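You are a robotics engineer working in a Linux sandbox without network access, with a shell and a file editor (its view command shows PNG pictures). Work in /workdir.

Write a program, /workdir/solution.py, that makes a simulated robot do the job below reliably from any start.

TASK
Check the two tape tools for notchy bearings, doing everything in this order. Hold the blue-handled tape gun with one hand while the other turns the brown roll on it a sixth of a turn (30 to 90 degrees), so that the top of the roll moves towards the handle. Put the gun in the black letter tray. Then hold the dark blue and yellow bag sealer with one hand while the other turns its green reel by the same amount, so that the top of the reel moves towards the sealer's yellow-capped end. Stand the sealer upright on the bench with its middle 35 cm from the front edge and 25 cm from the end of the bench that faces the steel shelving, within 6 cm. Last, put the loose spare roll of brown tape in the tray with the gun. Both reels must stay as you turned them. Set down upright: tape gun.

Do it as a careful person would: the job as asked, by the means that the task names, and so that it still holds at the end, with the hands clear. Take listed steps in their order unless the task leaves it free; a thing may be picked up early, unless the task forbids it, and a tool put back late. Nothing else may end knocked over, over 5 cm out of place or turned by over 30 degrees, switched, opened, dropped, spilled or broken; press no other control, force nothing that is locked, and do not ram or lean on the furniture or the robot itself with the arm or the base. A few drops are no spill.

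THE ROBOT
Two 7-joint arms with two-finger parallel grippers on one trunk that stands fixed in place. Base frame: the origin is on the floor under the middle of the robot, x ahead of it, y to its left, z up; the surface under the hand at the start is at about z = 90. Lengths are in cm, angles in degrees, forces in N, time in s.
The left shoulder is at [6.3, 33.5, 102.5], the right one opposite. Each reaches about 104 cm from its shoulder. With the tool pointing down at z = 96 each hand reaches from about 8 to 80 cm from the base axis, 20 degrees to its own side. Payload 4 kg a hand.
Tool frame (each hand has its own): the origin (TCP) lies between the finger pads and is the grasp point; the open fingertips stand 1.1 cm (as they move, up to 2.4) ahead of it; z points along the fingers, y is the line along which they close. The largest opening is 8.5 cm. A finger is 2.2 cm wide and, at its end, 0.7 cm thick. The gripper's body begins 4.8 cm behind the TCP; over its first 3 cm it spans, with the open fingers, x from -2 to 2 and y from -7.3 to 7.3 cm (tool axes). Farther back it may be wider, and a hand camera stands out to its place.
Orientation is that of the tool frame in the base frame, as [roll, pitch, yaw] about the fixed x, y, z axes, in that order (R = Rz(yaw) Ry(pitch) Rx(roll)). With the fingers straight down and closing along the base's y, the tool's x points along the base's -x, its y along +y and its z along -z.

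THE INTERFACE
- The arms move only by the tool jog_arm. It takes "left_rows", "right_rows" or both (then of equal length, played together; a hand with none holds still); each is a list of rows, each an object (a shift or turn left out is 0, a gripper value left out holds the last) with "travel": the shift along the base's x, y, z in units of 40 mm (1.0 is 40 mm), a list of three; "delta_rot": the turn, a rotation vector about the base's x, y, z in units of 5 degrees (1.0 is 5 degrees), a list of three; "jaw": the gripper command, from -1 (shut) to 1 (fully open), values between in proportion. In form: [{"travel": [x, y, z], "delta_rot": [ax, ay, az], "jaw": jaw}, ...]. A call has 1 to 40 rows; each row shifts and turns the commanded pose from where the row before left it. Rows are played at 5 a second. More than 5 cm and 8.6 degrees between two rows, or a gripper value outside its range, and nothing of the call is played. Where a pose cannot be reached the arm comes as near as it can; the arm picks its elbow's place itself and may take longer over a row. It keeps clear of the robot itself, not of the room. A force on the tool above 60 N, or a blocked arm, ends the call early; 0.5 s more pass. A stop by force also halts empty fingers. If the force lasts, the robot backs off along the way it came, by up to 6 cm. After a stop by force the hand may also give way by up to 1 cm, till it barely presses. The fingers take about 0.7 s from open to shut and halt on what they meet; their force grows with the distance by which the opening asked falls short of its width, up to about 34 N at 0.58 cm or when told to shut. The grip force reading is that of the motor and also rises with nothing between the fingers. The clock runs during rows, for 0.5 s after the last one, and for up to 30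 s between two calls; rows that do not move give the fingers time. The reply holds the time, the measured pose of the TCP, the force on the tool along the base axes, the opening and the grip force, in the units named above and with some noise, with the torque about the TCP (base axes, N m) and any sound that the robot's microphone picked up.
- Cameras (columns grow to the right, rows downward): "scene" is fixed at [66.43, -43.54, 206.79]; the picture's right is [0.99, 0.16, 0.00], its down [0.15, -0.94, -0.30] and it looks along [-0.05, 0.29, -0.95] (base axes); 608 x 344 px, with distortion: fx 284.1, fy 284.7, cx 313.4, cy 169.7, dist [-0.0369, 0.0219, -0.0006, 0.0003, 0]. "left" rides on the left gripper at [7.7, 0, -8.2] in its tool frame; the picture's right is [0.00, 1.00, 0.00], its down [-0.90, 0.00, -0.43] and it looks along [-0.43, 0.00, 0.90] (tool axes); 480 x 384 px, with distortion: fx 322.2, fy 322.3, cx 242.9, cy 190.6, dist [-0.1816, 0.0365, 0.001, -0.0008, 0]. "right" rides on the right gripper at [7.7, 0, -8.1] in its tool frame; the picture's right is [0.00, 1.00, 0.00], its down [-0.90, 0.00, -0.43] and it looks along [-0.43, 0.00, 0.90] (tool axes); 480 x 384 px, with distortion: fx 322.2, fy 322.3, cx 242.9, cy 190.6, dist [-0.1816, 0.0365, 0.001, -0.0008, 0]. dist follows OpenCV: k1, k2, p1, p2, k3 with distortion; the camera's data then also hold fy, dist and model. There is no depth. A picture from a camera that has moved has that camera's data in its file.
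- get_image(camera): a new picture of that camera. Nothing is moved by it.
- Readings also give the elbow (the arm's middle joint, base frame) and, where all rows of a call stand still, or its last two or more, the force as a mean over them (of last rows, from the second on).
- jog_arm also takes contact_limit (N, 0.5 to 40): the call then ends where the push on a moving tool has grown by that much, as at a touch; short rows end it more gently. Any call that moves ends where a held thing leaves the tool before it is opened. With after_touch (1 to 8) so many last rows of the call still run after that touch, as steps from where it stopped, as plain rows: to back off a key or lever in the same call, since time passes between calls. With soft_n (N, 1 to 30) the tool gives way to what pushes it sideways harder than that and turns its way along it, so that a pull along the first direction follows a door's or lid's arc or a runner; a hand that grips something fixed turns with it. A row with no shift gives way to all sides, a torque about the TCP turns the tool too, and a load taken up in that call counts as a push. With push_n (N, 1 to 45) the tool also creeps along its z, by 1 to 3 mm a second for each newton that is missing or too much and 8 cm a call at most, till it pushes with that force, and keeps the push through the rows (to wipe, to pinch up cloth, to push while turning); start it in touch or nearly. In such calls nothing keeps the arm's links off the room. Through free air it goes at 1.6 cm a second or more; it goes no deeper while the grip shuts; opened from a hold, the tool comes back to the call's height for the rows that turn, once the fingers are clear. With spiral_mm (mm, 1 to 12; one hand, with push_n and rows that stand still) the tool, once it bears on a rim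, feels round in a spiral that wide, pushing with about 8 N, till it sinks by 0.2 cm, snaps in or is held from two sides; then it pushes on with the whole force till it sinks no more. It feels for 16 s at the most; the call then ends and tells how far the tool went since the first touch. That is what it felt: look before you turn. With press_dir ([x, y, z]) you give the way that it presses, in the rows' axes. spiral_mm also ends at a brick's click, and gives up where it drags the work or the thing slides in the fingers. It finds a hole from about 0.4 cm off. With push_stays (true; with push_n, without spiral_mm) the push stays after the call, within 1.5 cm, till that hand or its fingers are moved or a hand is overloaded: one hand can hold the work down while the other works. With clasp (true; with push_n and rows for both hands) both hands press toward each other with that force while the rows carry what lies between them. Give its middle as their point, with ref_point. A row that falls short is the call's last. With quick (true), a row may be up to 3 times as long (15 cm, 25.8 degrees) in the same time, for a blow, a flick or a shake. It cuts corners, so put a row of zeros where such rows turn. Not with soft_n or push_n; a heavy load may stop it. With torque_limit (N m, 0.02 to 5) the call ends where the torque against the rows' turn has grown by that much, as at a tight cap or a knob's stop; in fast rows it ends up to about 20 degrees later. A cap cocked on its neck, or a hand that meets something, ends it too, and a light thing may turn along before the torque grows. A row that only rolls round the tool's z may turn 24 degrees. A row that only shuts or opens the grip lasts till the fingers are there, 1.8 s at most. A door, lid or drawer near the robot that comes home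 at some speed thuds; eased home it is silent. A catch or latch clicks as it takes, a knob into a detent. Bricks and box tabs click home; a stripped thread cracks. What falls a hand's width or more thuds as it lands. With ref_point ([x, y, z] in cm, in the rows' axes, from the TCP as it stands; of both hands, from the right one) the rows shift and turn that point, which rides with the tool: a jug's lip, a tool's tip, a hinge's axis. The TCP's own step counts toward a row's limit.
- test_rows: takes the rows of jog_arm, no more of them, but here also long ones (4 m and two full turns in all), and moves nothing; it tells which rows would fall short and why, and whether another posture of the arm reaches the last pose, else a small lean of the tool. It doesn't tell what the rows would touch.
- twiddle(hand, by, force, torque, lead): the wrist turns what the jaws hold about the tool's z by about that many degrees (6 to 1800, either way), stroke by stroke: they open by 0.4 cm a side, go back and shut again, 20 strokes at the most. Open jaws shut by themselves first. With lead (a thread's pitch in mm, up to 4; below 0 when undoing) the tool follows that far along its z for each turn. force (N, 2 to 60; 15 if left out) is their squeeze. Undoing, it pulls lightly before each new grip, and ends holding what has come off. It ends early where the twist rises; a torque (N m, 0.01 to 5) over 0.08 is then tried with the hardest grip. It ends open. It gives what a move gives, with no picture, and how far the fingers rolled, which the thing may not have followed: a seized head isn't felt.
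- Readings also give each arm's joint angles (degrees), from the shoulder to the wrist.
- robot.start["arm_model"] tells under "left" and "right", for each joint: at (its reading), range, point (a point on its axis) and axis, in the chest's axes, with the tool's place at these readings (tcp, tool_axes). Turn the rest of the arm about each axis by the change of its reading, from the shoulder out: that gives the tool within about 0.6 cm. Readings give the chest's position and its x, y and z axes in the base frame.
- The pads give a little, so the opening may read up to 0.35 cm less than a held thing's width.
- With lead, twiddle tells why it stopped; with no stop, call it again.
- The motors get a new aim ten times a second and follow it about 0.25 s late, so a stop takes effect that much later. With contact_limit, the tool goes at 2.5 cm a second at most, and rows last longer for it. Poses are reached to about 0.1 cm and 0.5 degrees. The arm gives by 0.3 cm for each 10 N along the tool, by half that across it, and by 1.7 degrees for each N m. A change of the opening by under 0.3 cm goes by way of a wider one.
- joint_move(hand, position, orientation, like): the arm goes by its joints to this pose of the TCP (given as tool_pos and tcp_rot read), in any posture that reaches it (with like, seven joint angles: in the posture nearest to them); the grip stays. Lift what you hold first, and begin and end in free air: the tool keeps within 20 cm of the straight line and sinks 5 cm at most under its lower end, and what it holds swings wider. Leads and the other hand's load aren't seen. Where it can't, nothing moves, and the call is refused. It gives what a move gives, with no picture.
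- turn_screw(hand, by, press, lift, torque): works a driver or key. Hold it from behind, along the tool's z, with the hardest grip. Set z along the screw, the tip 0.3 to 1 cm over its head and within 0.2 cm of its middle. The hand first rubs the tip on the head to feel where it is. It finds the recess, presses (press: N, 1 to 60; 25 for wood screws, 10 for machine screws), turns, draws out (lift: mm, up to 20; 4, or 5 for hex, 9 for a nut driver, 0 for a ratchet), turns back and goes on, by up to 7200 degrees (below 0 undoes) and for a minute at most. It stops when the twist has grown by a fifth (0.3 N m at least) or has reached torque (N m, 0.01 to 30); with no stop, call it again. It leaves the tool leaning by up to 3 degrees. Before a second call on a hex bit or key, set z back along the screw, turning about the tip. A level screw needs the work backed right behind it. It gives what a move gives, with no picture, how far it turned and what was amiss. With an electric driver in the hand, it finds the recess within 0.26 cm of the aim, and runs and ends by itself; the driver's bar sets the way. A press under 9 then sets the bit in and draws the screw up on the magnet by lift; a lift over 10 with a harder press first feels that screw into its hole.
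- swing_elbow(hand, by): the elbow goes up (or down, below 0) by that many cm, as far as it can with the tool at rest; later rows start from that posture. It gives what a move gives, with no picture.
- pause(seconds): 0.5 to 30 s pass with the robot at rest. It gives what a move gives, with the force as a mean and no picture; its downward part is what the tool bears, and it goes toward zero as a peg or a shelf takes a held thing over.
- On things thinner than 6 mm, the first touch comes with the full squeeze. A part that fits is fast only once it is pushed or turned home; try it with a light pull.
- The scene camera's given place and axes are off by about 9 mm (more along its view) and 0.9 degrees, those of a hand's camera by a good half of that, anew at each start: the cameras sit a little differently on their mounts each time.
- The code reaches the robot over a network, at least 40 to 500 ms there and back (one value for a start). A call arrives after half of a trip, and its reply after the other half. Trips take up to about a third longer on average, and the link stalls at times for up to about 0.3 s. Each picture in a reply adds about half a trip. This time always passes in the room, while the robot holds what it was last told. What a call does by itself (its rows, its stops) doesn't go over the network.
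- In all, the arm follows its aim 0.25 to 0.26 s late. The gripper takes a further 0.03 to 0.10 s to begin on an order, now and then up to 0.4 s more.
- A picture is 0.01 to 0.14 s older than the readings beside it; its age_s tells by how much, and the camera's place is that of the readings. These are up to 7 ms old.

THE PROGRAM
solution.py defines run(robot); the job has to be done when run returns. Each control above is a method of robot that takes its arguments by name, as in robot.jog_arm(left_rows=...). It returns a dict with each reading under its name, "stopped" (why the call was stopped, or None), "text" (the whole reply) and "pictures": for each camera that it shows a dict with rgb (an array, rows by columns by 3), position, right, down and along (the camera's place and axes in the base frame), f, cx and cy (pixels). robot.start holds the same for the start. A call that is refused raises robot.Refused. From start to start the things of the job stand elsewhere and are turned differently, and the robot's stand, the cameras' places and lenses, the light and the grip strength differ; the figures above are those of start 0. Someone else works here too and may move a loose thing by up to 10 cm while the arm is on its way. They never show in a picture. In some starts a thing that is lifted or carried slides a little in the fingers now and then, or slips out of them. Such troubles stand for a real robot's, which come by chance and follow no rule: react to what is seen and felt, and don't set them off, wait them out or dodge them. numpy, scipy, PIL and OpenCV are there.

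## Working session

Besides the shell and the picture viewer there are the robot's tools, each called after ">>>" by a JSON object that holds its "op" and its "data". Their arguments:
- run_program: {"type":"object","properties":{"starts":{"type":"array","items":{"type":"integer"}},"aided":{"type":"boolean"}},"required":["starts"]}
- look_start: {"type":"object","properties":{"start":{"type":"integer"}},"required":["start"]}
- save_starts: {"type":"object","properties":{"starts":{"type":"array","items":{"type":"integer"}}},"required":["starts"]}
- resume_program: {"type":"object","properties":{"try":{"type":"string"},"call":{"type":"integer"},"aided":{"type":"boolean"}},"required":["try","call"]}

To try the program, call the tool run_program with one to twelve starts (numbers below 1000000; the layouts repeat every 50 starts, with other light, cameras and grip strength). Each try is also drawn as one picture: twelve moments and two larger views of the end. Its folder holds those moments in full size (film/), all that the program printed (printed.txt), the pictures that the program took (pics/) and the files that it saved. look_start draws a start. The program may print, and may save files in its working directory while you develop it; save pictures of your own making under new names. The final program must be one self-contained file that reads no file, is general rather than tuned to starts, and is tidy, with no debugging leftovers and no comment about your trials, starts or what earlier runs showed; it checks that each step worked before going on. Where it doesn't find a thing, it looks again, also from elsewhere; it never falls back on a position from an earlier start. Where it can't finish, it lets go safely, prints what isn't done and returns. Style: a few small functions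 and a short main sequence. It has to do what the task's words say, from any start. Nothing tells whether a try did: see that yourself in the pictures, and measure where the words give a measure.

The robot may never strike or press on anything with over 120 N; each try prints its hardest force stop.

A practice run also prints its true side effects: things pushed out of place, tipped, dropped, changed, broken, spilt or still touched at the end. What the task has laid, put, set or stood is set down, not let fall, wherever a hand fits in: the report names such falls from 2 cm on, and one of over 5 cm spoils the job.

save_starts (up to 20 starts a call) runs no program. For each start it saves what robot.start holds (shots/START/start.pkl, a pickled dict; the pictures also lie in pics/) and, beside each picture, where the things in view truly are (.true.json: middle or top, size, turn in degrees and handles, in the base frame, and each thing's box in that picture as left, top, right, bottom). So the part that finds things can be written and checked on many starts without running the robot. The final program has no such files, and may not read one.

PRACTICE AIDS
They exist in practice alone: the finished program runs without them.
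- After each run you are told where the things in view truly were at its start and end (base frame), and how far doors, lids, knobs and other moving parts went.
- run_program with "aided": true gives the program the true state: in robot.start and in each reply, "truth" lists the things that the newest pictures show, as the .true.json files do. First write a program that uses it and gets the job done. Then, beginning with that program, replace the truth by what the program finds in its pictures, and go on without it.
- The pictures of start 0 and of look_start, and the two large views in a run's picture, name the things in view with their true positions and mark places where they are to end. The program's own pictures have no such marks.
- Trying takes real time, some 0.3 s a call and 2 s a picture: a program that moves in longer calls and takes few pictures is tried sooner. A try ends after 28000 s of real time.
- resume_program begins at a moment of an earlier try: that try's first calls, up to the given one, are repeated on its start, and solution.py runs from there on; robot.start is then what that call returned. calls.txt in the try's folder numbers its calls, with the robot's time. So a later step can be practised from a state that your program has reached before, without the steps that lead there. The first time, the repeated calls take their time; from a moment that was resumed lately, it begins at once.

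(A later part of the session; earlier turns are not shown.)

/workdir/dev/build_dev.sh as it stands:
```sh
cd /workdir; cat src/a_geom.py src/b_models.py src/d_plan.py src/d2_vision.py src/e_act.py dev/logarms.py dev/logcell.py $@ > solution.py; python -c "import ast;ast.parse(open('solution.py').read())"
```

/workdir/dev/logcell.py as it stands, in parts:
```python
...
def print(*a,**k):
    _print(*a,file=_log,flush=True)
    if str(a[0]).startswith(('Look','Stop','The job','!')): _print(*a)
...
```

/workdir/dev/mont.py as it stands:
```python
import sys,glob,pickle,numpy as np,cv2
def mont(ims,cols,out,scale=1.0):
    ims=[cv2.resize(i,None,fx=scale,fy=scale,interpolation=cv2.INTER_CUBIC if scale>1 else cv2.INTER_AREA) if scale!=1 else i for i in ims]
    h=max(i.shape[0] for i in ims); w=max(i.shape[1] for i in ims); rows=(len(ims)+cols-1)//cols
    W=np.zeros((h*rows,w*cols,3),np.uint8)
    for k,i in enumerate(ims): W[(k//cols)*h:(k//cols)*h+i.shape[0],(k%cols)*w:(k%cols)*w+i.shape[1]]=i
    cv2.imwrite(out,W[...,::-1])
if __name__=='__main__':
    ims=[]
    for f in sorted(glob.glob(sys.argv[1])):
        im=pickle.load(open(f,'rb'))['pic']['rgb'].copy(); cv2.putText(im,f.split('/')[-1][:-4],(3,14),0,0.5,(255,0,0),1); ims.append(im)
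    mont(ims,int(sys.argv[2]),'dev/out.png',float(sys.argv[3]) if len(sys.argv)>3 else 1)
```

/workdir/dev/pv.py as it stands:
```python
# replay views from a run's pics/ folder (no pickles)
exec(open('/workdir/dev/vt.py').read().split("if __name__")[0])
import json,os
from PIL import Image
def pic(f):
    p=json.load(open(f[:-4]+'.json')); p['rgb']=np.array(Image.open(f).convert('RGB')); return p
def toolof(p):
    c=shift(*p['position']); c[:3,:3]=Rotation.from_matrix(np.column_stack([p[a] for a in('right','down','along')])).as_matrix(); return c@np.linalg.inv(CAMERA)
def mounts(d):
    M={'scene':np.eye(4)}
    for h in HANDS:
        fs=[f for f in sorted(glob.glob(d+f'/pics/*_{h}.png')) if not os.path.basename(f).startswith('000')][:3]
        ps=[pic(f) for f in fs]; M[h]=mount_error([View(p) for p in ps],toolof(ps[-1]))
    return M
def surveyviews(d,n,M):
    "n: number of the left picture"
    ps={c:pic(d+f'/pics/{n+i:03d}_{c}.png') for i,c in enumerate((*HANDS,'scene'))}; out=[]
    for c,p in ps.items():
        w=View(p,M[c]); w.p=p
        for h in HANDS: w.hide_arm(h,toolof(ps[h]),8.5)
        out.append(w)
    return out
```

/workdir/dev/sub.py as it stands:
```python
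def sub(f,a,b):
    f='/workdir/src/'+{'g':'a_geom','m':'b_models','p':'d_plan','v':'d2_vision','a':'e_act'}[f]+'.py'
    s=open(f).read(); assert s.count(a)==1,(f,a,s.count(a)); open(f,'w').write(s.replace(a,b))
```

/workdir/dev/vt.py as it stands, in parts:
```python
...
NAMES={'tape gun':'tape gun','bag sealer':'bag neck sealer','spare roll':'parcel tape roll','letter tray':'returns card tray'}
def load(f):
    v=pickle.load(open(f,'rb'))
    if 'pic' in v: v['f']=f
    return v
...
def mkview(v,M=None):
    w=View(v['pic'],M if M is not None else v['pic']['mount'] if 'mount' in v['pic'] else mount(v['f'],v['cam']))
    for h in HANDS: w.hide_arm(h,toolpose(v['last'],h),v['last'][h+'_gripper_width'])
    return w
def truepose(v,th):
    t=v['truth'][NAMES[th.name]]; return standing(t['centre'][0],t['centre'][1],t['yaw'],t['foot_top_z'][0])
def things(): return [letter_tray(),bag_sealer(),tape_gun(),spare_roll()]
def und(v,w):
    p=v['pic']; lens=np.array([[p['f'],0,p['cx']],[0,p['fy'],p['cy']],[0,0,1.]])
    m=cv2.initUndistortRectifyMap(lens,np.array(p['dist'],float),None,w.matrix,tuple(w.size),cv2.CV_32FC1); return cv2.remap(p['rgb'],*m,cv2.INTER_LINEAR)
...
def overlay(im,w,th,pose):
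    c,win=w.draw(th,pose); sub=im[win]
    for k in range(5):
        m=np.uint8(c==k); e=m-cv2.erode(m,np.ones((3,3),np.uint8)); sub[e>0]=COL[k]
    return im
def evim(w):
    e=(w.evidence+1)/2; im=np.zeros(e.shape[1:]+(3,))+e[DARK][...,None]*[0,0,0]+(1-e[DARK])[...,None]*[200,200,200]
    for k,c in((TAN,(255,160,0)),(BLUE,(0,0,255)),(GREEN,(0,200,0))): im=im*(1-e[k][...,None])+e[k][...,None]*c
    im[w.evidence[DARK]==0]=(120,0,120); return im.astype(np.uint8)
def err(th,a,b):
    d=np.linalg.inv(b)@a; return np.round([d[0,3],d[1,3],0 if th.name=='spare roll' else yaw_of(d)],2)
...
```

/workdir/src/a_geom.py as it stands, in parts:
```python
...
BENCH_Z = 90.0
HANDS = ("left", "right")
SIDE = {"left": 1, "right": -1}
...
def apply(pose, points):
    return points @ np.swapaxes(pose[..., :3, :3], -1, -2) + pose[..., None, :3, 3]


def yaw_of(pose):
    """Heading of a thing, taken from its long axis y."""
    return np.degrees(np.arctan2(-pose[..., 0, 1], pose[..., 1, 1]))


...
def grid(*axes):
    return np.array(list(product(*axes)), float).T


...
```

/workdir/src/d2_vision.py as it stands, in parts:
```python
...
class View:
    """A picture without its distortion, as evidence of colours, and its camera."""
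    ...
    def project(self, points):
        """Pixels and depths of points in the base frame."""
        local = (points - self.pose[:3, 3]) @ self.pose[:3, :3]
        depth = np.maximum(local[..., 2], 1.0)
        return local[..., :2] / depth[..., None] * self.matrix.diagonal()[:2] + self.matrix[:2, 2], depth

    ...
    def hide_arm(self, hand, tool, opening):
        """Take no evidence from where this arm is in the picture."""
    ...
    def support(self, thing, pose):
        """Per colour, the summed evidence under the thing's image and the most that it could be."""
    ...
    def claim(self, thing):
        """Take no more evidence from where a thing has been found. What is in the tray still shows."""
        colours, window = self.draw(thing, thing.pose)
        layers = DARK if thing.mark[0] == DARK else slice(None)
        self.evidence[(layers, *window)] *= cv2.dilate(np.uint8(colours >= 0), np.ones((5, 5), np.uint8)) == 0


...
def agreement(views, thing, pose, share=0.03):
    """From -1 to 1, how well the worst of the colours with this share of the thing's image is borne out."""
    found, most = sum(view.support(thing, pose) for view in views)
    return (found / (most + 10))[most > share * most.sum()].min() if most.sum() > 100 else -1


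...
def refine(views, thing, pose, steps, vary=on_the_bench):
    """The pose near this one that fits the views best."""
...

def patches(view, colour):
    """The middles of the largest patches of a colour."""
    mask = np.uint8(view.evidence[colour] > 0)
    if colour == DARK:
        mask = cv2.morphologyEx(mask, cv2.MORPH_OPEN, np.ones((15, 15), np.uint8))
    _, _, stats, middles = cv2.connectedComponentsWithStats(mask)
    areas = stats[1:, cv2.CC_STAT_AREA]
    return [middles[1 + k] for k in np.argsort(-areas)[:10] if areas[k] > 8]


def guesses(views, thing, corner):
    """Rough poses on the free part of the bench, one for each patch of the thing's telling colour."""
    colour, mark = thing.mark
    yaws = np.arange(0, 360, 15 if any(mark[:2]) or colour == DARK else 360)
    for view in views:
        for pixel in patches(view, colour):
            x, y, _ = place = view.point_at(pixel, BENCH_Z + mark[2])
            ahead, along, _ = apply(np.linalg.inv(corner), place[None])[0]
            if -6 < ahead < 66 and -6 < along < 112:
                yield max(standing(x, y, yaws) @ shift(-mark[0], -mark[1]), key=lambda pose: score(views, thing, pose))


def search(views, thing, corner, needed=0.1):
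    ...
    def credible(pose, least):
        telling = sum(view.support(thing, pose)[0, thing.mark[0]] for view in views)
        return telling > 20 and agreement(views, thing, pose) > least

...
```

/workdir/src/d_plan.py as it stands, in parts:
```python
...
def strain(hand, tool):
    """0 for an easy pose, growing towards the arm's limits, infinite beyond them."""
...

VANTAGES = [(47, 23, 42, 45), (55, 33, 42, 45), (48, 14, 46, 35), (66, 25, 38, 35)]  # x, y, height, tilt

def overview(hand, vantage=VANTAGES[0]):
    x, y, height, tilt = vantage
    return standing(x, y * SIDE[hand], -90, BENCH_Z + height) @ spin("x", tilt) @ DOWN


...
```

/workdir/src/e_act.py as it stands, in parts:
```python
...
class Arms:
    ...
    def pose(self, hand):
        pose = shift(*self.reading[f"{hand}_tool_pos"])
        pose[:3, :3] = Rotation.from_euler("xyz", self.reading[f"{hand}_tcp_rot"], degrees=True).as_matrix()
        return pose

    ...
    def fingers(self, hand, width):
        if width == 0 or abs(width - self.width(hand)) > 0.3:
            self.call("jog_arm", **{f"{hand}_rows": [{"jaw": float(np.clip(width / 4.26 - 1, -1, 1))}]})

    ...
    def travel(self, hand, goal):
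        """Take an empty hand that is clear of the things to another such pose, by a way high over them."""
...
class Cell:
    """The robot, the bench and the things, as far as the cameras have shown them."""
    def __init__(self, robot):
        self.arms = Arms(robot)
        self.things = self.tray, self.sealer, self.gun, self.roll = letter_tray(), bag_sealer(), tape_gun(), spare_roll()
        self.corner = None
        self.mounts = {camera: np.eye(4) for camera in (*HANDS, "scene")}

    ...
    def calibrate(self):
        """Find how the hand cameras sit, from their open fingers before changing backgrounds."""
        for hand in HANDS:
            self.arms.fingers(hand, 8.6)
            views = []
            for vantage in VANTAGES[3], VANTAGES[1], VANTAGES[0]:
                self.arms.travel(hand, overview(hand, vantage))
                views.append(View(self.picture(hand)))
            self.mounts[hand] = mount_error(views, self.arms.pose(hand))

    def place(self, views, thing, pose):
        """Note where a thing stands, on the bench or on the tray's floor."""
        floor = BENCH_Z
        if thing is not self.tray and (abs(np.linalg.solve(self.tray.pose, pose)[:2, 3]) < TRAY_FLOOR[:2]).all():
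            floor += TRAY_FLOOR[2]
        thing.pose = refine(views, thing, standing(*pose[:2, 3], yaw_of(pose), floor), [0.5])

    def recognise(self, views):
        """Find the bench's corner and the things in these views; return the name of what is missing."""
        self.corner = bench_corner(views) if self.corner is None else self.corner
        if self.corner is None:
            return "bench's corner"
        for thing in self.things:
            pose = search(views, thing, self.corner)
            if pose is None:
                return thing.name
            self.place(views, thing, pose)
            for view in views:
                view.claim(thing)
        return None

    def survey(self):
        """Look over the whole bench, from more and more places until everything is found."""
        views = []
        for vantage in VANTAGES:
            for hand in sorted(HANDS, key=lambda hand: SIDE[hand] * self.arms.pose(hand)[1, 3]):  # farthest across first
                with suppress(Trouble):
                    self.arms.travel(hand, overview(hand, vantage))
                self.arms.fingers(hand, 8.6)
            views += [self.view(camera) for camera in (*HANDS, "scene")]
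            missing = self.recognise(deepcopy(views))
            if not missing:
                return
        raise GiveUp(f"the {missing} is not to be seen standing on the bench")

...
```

View /workdir/dev/out.png

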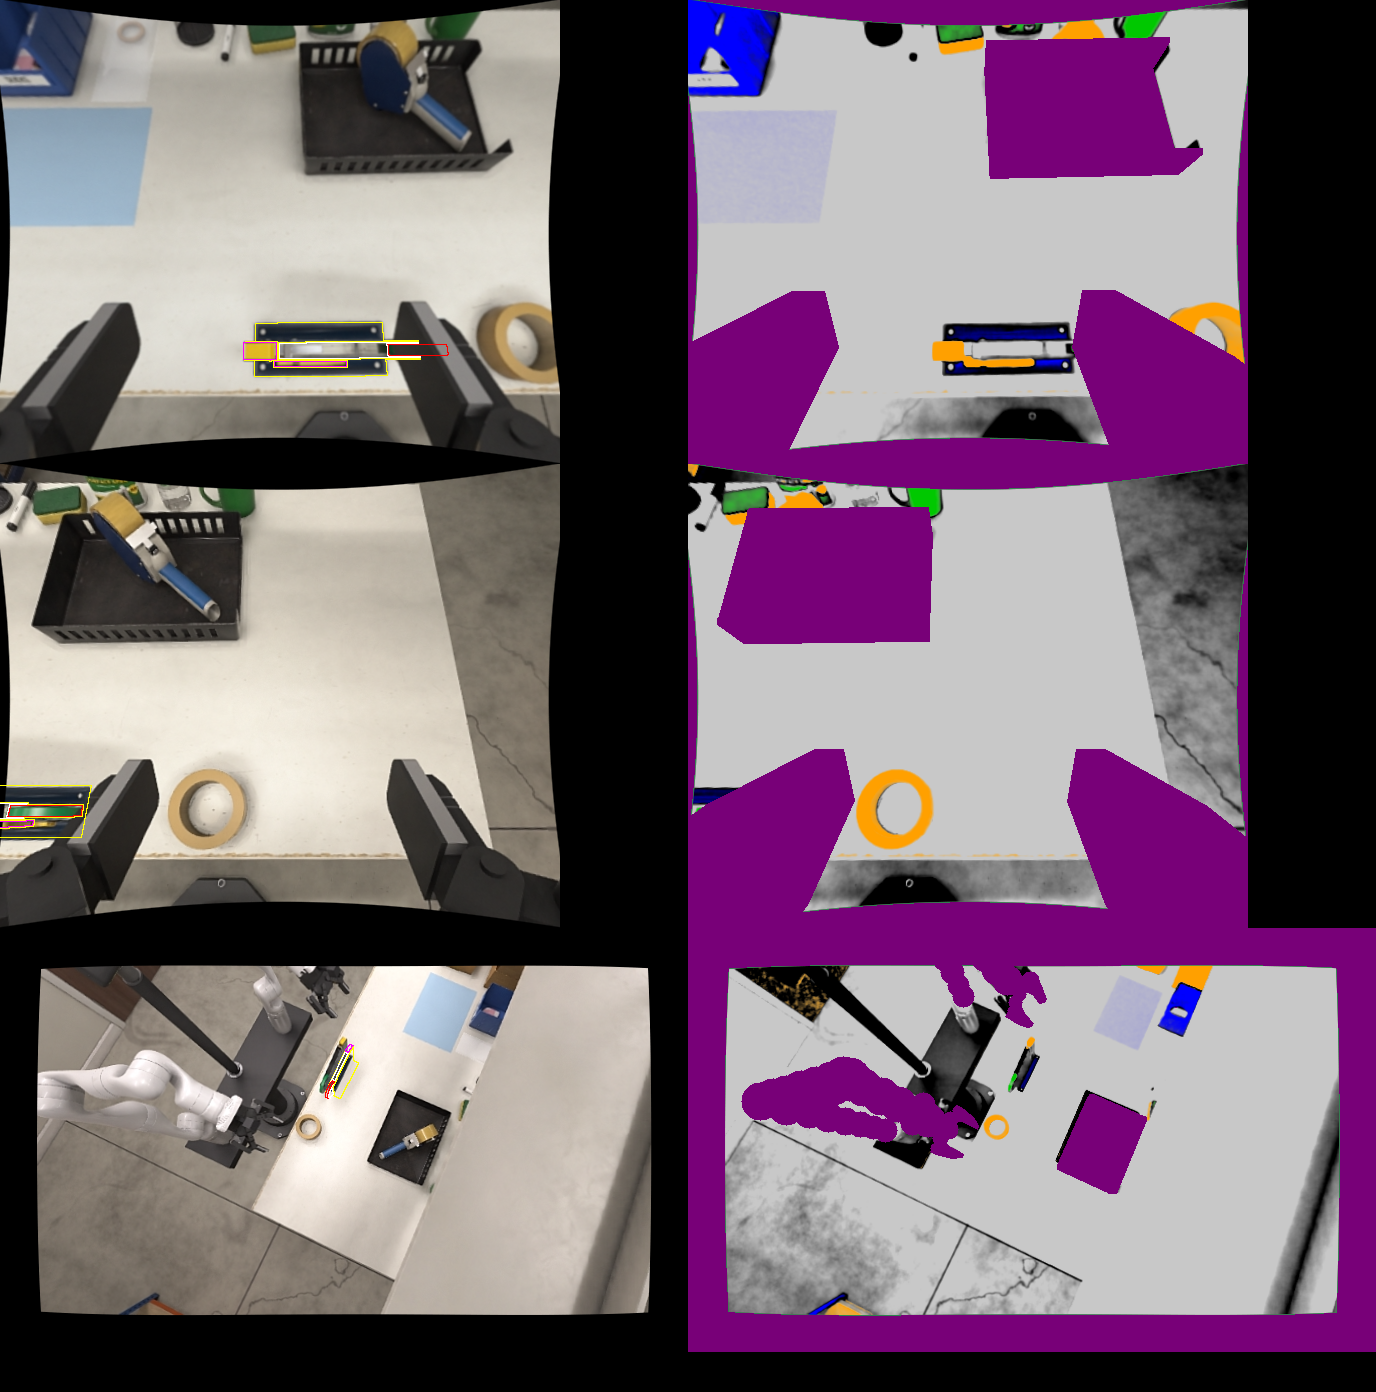

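```bash
cd /workdir; cat > /tmp/d3.py <<'E'
exec(open('/workdir/dev/pv.py').read())
p0=pic('runs/017_start72/pics/173_left.png'); w=View(p0); t0=toolof(p0); w.evidence[:]=w.evidence!=0; w.hide_arm('left',t0,8.5); ok=cv2.erode(np.uint8(w.evidence[0]!=0),np.ones((25,25),np.uint8))
rel=np.linalg.inv(t0)@w.pose
x,y=grid(np.arange(34,96,2.),np.arange(-52,56,2.))
def vis(v):
    out=[]
    for z in (102,93):
        r=np.zeros(len(x),bool)
        for h in HANDS:
            w.pose=overview(h,v)@rel; u,d=w.project(np.c_[x,y,0*x+z]); u=np.int32(u); ins=(u>=0).all(1)&(u<w.size).all(1); r[ins]|=ok[u[ins,1],u[ins,0]]>0
        out.append(r)
    return np.concatenate(out)
B=[vis(v) for v in VANTAGES]; print([b.mean().round(2) for b in B],np.any(B,0).mean())
C=[v for v in product(range(36,70,4),range(12,44,4),(32,36,40,44,48),(10,15,20,25,30,35,45)) if strain('left',overview('left',v))<1.5]
S={v:vis(v) for v in C}; cur=B[0]
for i in range(3):
    o=sorted(C,key=lambda v:-(cur|S[v]).mean())[:4]; print([(v,(cur|S[v]).mean().round(3),strain('left',overview('left',v)).round(1)) for v in o]); cur=cur|S[o[0]]
for name,b in (('first',B[0]),('all old',np.any(B,0))):
    print(name); m=b[:len(x)].reshape(31,54)
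    for r in range(0,31,2): print(34+2*r,''.join('.' if q else '#' for q in m[r,::-1]))
E
python /tmp/d3.py
```

```text
[np.float64(0.0), np.float64(0.0), np.float64(0.0), np.float64(0.0)] 0.0
[((36, 12, 32, 10), np.float64(0.0), np.float64(0.0)), ((36, 12, 32, 15), np.float64(0.0), np.float64(0.0)), ((36, 12, 32, 20), np.float64(0.0), np.float64(0.0)), ((36, 12, 32, 25), np.float64(0.0), np.float64(0.1))]
[((36, 12, 32, 10), np.float64(0.0), np.float64(0.0)), ((36, 12, 32, 15), np.float64(0.0), np.float64(0.0)), ((36, 12, 32, 20), np.float64(0.0), np.float64(0.0)), ((36, 12, 32, 25), np.float64(0.0), np.float64(0.1))]
[((36, 12, 32, 10), np.float64(0.0), np.float64(0.0)), ((36, 12, 32, 15), np.float64(0.0), np.float64(0.0)), ((36, 12, 32, 20), np.float64(0.0), np.float64(0.0)), ((36, 12, 32, 25), np.float64(0.0), np.float64(0.1))]
first
34 ######################################################
38 ######################################################
42 ######################################################
46 ######################################################
50 ######################################################
54 ######################################################
58 ######################################################
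62 ######################################################
66 ######################################################
70 ######################################################
74 ######################################################
78 ######################################################
82 ######################################################
86 ######################################################
90 ######################################################
94 ######################################################
all old
34 ######################################################
38 ######################################################
42 ######################################################
46 ######################################################
50 ######################################################
54 ######################################################
58 ######################################################
62 ######################################################
66 ######################################################
70 ######################################################
74 ######################################################
78 ######################################################
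82 ######################################################
86 ######################################################
90 ######################################################
94 ######################################################
```

```bash
cd /workdir; sed -i 's/w.evidence\[0\]!=0/w.evidence[4]!=0/' /tmp/d3.py; python /tmp/d3.py | sed 's/np.float64//g'
```

```text
[(0.8), (0.67), (0.83), (0.58)] 0.9265232974910395
[((36, 20, 44, 25), (1.0), (0.5)), ((36, 24, 40, 20), (1.0), (0.1)), ((36, 24, 44, 20), (1.0), (0.9)), ((36, 24, 44, 25), (1.0), (0.4))]
[((36, 12, 32, 10), (1.0), (0.0)), ((36, 12, 32, 15), (1.0), (0.0)), ((36, 12, 32, 20), (1.0), (0.0)), ((36, 12, 32, 25), (1.0), (0.1))]
[((36, 12, 32, 10), (1.0), (0.0)), ((36, 12, 32, 15), (1.0), (0.0)), ((36, 12, 32, 20), (1.0), (0.0)), ((36, 12, 32, 25), (1.0), (0.1))]
first
34 ######################################################
38 #########...########...#########...########...########
42 ##########............###########............#########
46 ##########............###########............#########
50 .#########............#.#######.#............#########
54 ....#####..................#..................#####...
58 ......................................................
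62 ......................................................
66 ......................................................
70 ......................................................
74 ......................................................
78 ......................................................
82 ......................................................
86 ......................................................
90 ......................................................
94 ......................................................
all old
34 #############.............................############
38 #########...##............................#...########
42 ##########.................#.................#########
46 ###....###.................#.................###....##
50 .#..................................................##
54 ......................................................
58 ......................................................
62 ......................................................
66 ......................................................
70 ......................................................
74 ......................................................
78 ......................................................
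82 ......................................................
86 ......................................................
90 ......................................................
94 ......................................................
```

```bash
cd /workdir; python - <<'E'
exec(open('/workdir/dev/sub.py').read())
sub('p','''VANTAGES = [(47, 23, 42, 45), (55, 33, 42, 45), (48, 14, 46, 35), (66, 25, 38, 35)]  # x, y, height, tilt''',
'''VANTAGES = [(47, 23, 42, 45), (37, 22, 41, 22), (48, 14, 46, 35), (55, 33, 42, 45), (66, 25, 38, 35)]  # x, y, height, tilt''')
sub('a','for vantage in VANTAGES[3], VANTAGES[1], VANTAGES[0]:','for vantage in VANTAGES[4], VANTAGES[3], VANTAGES[0]:')
sub('v','''def patches(view, colour):''','''def align(view, thing):
    """Correct a distant camera's place by a thing that has been found from near by."""
    seen = refine([view], thing, thing.pose, [2.5, 0.8])
    if agreement([view], thing, seen) > 0.4:
        view.pose = thing.pose @ np.linalg.solve(seen, view.pose)


def patches(view, colour):''')
sub('a','''            self.place(views, thing, pose)
            for view in views:
                view.claim(thing)
''','''            self.place(views, thing, pose)
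            for view in views:
                if thing is self.tray and view.pose[2, 3] > BENCH_Z + 80:
                    align(view, thing)
                view.claim(thing)
''')
E
cat > dev/vsurvey.py <<'E'
# replay all first-vantage surveys of logged runs through Cell.recognise
exec(open('/workdir/dev/vt.py').read().split("if __name__")[0]); exec(open('/workdir/src/e_act.py').read())
if '-noalign' in sys.argv: align=lambda *a:None
class R: start={}
E={}
for d in sorted(glob.glob(sys.argv[1])):
    cell=Cell(R); fs=sorted(glob.glob(d+'/v*_survey.pkl')); last=None
    for i in range(0,len(fs)-2,3):
        vs=[load(f) for f in fs[i:i+3]]; key=str([vs[2]['truth'][n]['centre'] for n in NAMES.values()])
        if key==last: continue
        last=key; m=cell.recognise([mkview(v) for v in vs])
        if m: print(fs[i][5:-16],'missing',m); continue
        for th in cell.things:
            e=err(th,th.pose,truepose(vs[2],th)); E.setdefault(th.name,[]).append(e)
            if abs(e[:2]).max()>1.2 or abs(e[2])>4: print(fs[i][5:-16],th.name,e,th.pose[:2,3].round())
for k,e in E.items(): print(k,len(e),np.mean(e,0).round(2),np.std(e,0).round(2))
E
export OMP_NUM_THREADS=1; (timeout 570 python dev/vsurvey.py 'runs/016*' -noalign > /tmp/s1.txt 2>&1 &); timeout 570 python dev/vsurvey.py 'runs/016*' > /tmp/s2.txt 2>&1; sleep 5; cat /tmp/s1.txt; echo; cat /tmp/s2.txt
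```

```text
016_start69/v006 spare roll [0.57 1.78 0.  ] [46. -0.]
016_start69/v012 spare roll [0.62 1.78 0.  ] [46. -0.]
016_start69/v019 spare roll [0.49 1.99 0.  ] [46. -0.]
016_start69/v031 spare roll [0.76 1.98 0.  ] [46.  0.]
016_start69/v036 spare roll [0.73 1.79 0.  ] [46.  0.]
016_start69/v055 spare roll [0.73 1.8  0.  ] [46.  0.]
016_start71/v022 missing tape gun
016_start71/v066 missing bag sealer
letter tray 87 [ 0.02  0.04 -0.15] [0.34 0.4  0.35]
bag sealer 87 [-0.14 -0.04 -0.29] [0.25 0.22 0.45]
tape gun 87 [ 0.1   0.12 -0.22] [0.25 0.29 0.63]
spare roll 87 [0.06 0.15 0.  ] [0.28 0.5  0.  ]

016_start71/v022 missing tape gun
016_start71/v066 missing bag sealer
letter tray 87 [ 0.02  0.04 -0.15] [0.34 0.4  0.35]
bag sealer 87 [-0.13 -0.05 -0.32] [0.24 0.21 0.44]
tape gun 87 [ 0.11  0.12 -0.26] [0.26 0.28 0.57]
spare roll 87 [0.01 0.06 0.  ] [0.24 0.24 0.  ]
```

```bash
cd /workdir; cat > /tmp/d4.py <<'E'
exec(open('/workdir/dev/vt.py').read().split("if __name__")[0])
for n,k in ((22,2),(66,1)):
    vs=[load(glob.glob(f'runs/016_start71/v{n+i:03d}*')[0]) for i in range(3)]; W=[mkview(v) for v in vs]; T=things()
    for t in T: t.pose=truepose(vs[2],t)
    align(W[2],T[0]); th=T[k]; print(th.name,th.pose[:2,3],yaw_of(th.pose))
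    for w in W:
        for t in T[:k]: w.claim(t)
        s=w.support(th,th.pose); print((s[0]/(s[1]+10)).round(2),s[1])
E
python /tmp/d4.py
cat > /tmp/d2.py <<'E'
exec(open('/workdir/dev/pv.py').read()); exec(open('/workdir/src/e_act.py').read())
class R: start={}
d='runs/017_start72'; M=mounts(d); c=Cell(R); V=[]
for n in (173,178,183,188):
    V+=surveyviews(d,n,M); print(c.recognise(deepcopy(V)),[t.pose is not None and t.pose[:2,3].round(1) for t in c.things])
E
python /tmp/d2.py
```

```text
tape gun [57.5  4.4] -20.0
[ 0.    0.77 -0.62  0.    0.  ] [   0. 2431.  234.    0.    0.]
[0.   0.35 0.29 0.   0.  ] [   0. 1571.  571.    0.    0.]
[ 0.   -0.42 -0.97  0.    0.  ] [  0. 548. 312.   0.   0.]
bag sealer [57.4 -6. ] 40.0
[0.   0.46 0.   0.48 0.21] [   0.  869.    0.   98. 2811.]
[0.   0.65 0.   0.21 0.79] [0.000e+00 4.110e+02 0.000e+00 3.000e+00 5.635e+03]
[ 0.   -0.97  0.   -0.93 -0.29] [   0.  282.    0.  127. 1021.]
bag sealer [array([88.6,  1.5]), False, False, False]
bag sealer [array([88.6,  1.6]), False, False, False]
None [array([88.6,  1.6]), array([46.6, 15.5]), array([88.6, -2. ]), array([ 46.9, -12.6])]
None [array([88.7,  1.6]), array([46.6, 15.6]), array([88.6, -2.1]), array([ 46.9, -12.5])]
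```

```bash
cd /workdir; cat > /tmp/d4.py <<'E'
exec(open('/workdir/dev/vt.py').read().split("if __name__")[0])
ims=[]
for n,k in ((22,2),(66,1)):
    v=load(glob.glob(f'runs/016_start71/v{n+2:03d}*')[0]); w=mkview(v); T=things()
    for t in T: t.pose=truepose(v,t)
    p=w.pose.copy(); align(w,T[0]); print(w.pose[:3,3]-p[:3,3]); im=und(v,w)
    for t in T: overlay(im,w,t,t.pose)
    ims+=[im[60:380,150:600],evim(w)[60:380,150:600]]
mont(ims,2,'/workdir/dev/out.png',1.4)
E
python /tmp/d4.py
```

```text
[0.66557328 1.90876744 0.        ]
[0.68284422 1.94200524 0.        ]
```

View /workdir/dev/out.png

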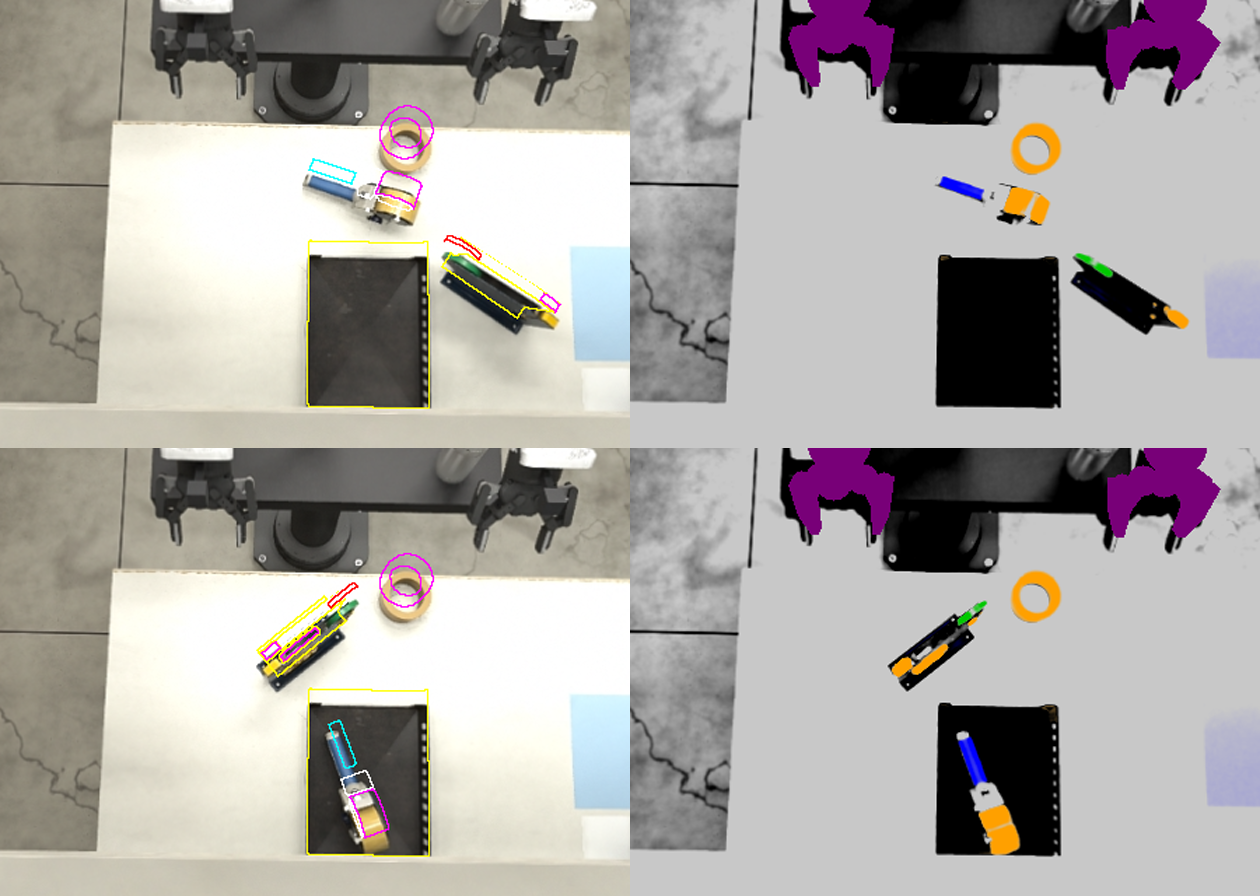

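```bash
cd /workdir; python - <<'E'
exec(open('/workdir/dev/sub.py').read())
sub('v','''def align(view, thing):
    """Correct a distant camera's place by a thing that has been found from near by."""
    seen = refine([view], thing, thing.pose, [2.5, 0.8])
    if agreement([view], thing, seen) > 0.4:
        view.pose = thing.pose @ np.linalg.solve(seen, view.pose)


''','')
sub('a','''                if thing is self.tray and view.pose[2, 3] > BENCH_Z + 80:
                    align(view, thing)
''','')
sub('a','for camera in (*HANDS, "scene")}','for camera in HANDS}')
sub('a','''    def survey(self):
        """Look over the whole bench, from more and more places until everything is found."""
        views = []
        for vantage in VANTAGES:
            for hand in sorted(HANDS, key=lambda hand: SIDE[hand] * self.arms.pose(hand)[1, 3]):  # farthest across first
                with suppress(Trouble):
                    self.arms.travel(hand, overview(hand, vantage))
                self.arms.fingers(hand, 8.6)
            views += [self.view(camera) for camera in (*HANDS, "scene")]
''','''    def views_from(self, vantage):
        """Both hands' views from a vantage. The hand that is farther across gets out of the way first."""
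        for hand in sorted(HANDS, key=lambda hand: SIDE[hand] * self.arms.pose(hand)[1, 3]):
            with suppress(Trouble):
                self.arms.travel(hand, overview(hand, vantage))
            self.arms.fingers(hand, 8.6)
        return [self.view(hand) for hand in HANDS]

    def survey(self):
        """Look over the whole bench, from more and more places until everything is found."""
        views = self.views_from(VANTAGES[0])
        for vantage in VANTAGES[1:]:
            views += self.views_from(vantage)
''')
sub('v','''def guesses(views, thing, corner):''','''def over_bench(place, corner):
    """Whether a point is over the free part of the bench, before the goods along its back."""
    ahead, along, _ = apply(np.linalg.inv(corner), place[None])[0]
    return -6 < ahead < 66 and -6 < along < 112


def guesses(views, thing, corner):''')
sub('v','''            ahead, along, _ = apply(np.linalg.inv(corner), place[None])[0]
            if -6 < ahead < 66 and -6 < along < 112:
''','''            if over_bench(place, corner):
''')
sub('v','''        return telling > 20 and agreement''','''        return telling > 20 and over_bench(pose[:3, 3], corner) and agreement''')
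E
sed -i 's/range(0,len(fs)-2,3)/range(0,len(fs)-2,N)/; s/fs\[i:i+3\]/fs[i:i+N]/; s/^E={}/E={}; N=int(sys.argv[2])/; s/for v in vs\])/for v in vs if v["cam"]!="scene"])/; s/vs\[2\]/vs[-1]/g' dev/vsurvey.py
export OMP_NUM_THREADS=1; (timeout 570 python dev/vsurvey.py 'runs/015*' 3 > /tmp/s1.txt 2>&1 &); timeout 570 python dev/vsurvey.py 'runs/016*' 3 > /tmp/s2.txt 2>&1; cat /tmp/s1.txt; echo; cat /tmp/s2.txt; cat dev/vcorners.py
```

```text
015_start57/v068 tape gun [ 0.28  1.25 -0.99] [94. -8.]
015_start57/v092 tape gun [ 0.27  1.23 -1.14] [94. -8.]
015_start59/v006 missing spare roll
015_start59/v012 missing spare roll
015_start59/v025 missing spare roll
015_start59/v037 missing spare roll
015_start59/v042 missing spare roll
015_start59/v048 missing spare roll
015_start59/v058 missing spare roll
015_start59/v072 missing spare roll
letter tray 43 [-0.1   0.31 -0.15] [0.15 0.47 0.28]
bag sealer 43 [-0.22 -0.15 -0.49] [0.27 0.25 0.4 ]
tape gun 43 [ 0.12  0.35 -0.82] [0.23 0.48 0.99]
spare roll 43 [0.13 0.   0.  ] [0.23 0.29 0.  ]

016_start69/v019 missing spare roll
016_start70/v006 missing bag sealer
016_start70/v012 missing bag sealer
016_start70/v023 missing bag sealer
016_start70/v029 missing bag sealer
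016_start71/v022 tape gun [ -9.53  -4.67 112.05] [47.  3.]
letter tray 84 [ 0.    0.02 -0.11] [0.34 0.38 0.33]
bag sealer 84 [-0.13 -0.04 -0.26] [0.25 0.22 0.48]
tape gun 84 [-0.03  0.07  1.12] [ 1.07  0.6  12.19]
spare roll 84 [0. 0. 0.] [0.24 0.21 0.  ]
exec(open('/workdir/dev/vt.py').read().split("if __name__")[0])
import json
def test(name,ws,truth,always):
    b=truth['packing bench end']['top']; fx,ey=b[0]-43.5,b[1]-21.5; c=bench_corner(ws)
    off=np.arange(60,20,-0.5); S=np.array([darkening(ws,standing(0,0,y),off,np.arange(-45,46.)) for y in np.arange(-6,6.1,1)]).max(0)
    o2=np.arange(-25,-90,-0.5); S2=darkening(ws,standing(fx,0,90),o2,np.arange(-58,-3.))
    m=np.round([S[abs(off-fx)<2.5].max(),S[off>fx+5].max(),S2[abs(o2-ey)<2.5].max(),S2[o2>ey+5].max()],2)
    e=None if c is None else ((c@[35,25,0,1])[:2]-[fx+35,ey+25]).round(1)
    if always or e is None or abs(e).max()>2.5: print(name,e,m)
    return m
M=[]
for d in sum([sorted(glob.glob(a)) for a in sys.argv[1:] if a!='shots'],[]):
    vs=[load(f) for f in sorted(glob.glob(d+'/v*survey.pkl'))[:3]]
    if vs: M.append(test(d,[mkview(v) for v in vs],vs[-1]['truth'],True))
if 'shots' in sys.argv:
  M=[]
  for s in range(50):
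    st=load(f'shots/{s}/start.pkl'); truth={t['name']:t for t in json.load(open(f'shots/{s}/pics/000_scene.true.json'))['things']}
    M.append(test(s,[mkview({'pic':st['pictures'][c],'last':st},np.eye(4)) for c in('left','right','scene')],truth,False))
print(np.percentile(M,[0,10,50,90,100],axis=0))
```

```bash
cd /workdir; sed -i 's/\[:3\]\]/[:int(os.environ.get("N",3))] if "scene" not in f]/; s/^import json/import json,os/' dev/vcorners.py; python dev/vcorners.py 'runs/01[256]*' | cut -c1-80 | awk '{printf "%s | ", $0; if(NR%2==0) print ""}'; head -3 runs/017_start97/calls.txt; grep -n -i -E "short|reach|stop" runs/017_start97/calls.txt | cut -c1-220 | head; sh dev/build_dev.sh
```

```text
runs/012_start52 [ 0.4 -0. ] [1.   0.1  1.   0.08] | runs/012_start54 [0.2 0.1] [1.   0.22 1.   0.05] | 
runs/015_start52 [ 0.4 -0. ] [1.   0.1  1.   0.07] | runs/015_start55 [-0.   0.3] [1.   0.24 1.   0.11] | 
runs/015_start56 [-0.2  0.2] [1.   0.36 1.   0.02] | runs/015_start57 [ 0.7 -0.4] [1.   0.15 1.   0.19] | 
runs/015_start58 [ 0.3 -0.6] [0.91 0.16 1.   0.01] | runs/015_start59 [0.2 0.7] [1.   0.24 1.   0.04] | 
runs/016_start60 [1.  0.2] [1.   0.18 1.   0.03] | runs/016_start61 [ 0.3 -0.3] [1.   0.24 1.   0.04] | 
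runs/016_start62 [ 1.  -0.5] [1.   0.27 1.   0.02] | runs/016_start63 [0.1 0.1] [1.   0.28 1.   0.05] | 
runs/016_start64 [ 0.9 -0.6] [1.   0.14 1.   0.03] | runs/016_start65 [ 0.1 -0.2] [1.   0.27 1.   0.17] | 
runs/016_start66 [0.2 0.4] [1.   0.18 1.   0.04] | runs/016_start67 [0.  0.3] [1.   0.38 1.   0.04] | 
runs/016_start68 [ 0.7 -0.1] [1.   0.38 1.   0.03] | runs/016_start69 [-0.2 -0.3] [1.   0.27 1.   0.08] | 
runs/016_start70 [ 0.7 -0.3] [1.   0.24 1.   0.02] | runs/016_start71 [-0.2  0.7] [1.   0.23 1.   0.07] | 
[[0.91  0.1   1.    0.01 ] |  [1.    0.136 1.    0.02 ] | 
 [1.    0.24  1.    0.04 ] |  [1.    0.362 1.    0.116] | 
 [1.    0.38  1.    0.19 ]] | 1 0.8 s jog_arm
2 9.5 s joint_move
3 9.7 s get_image
```

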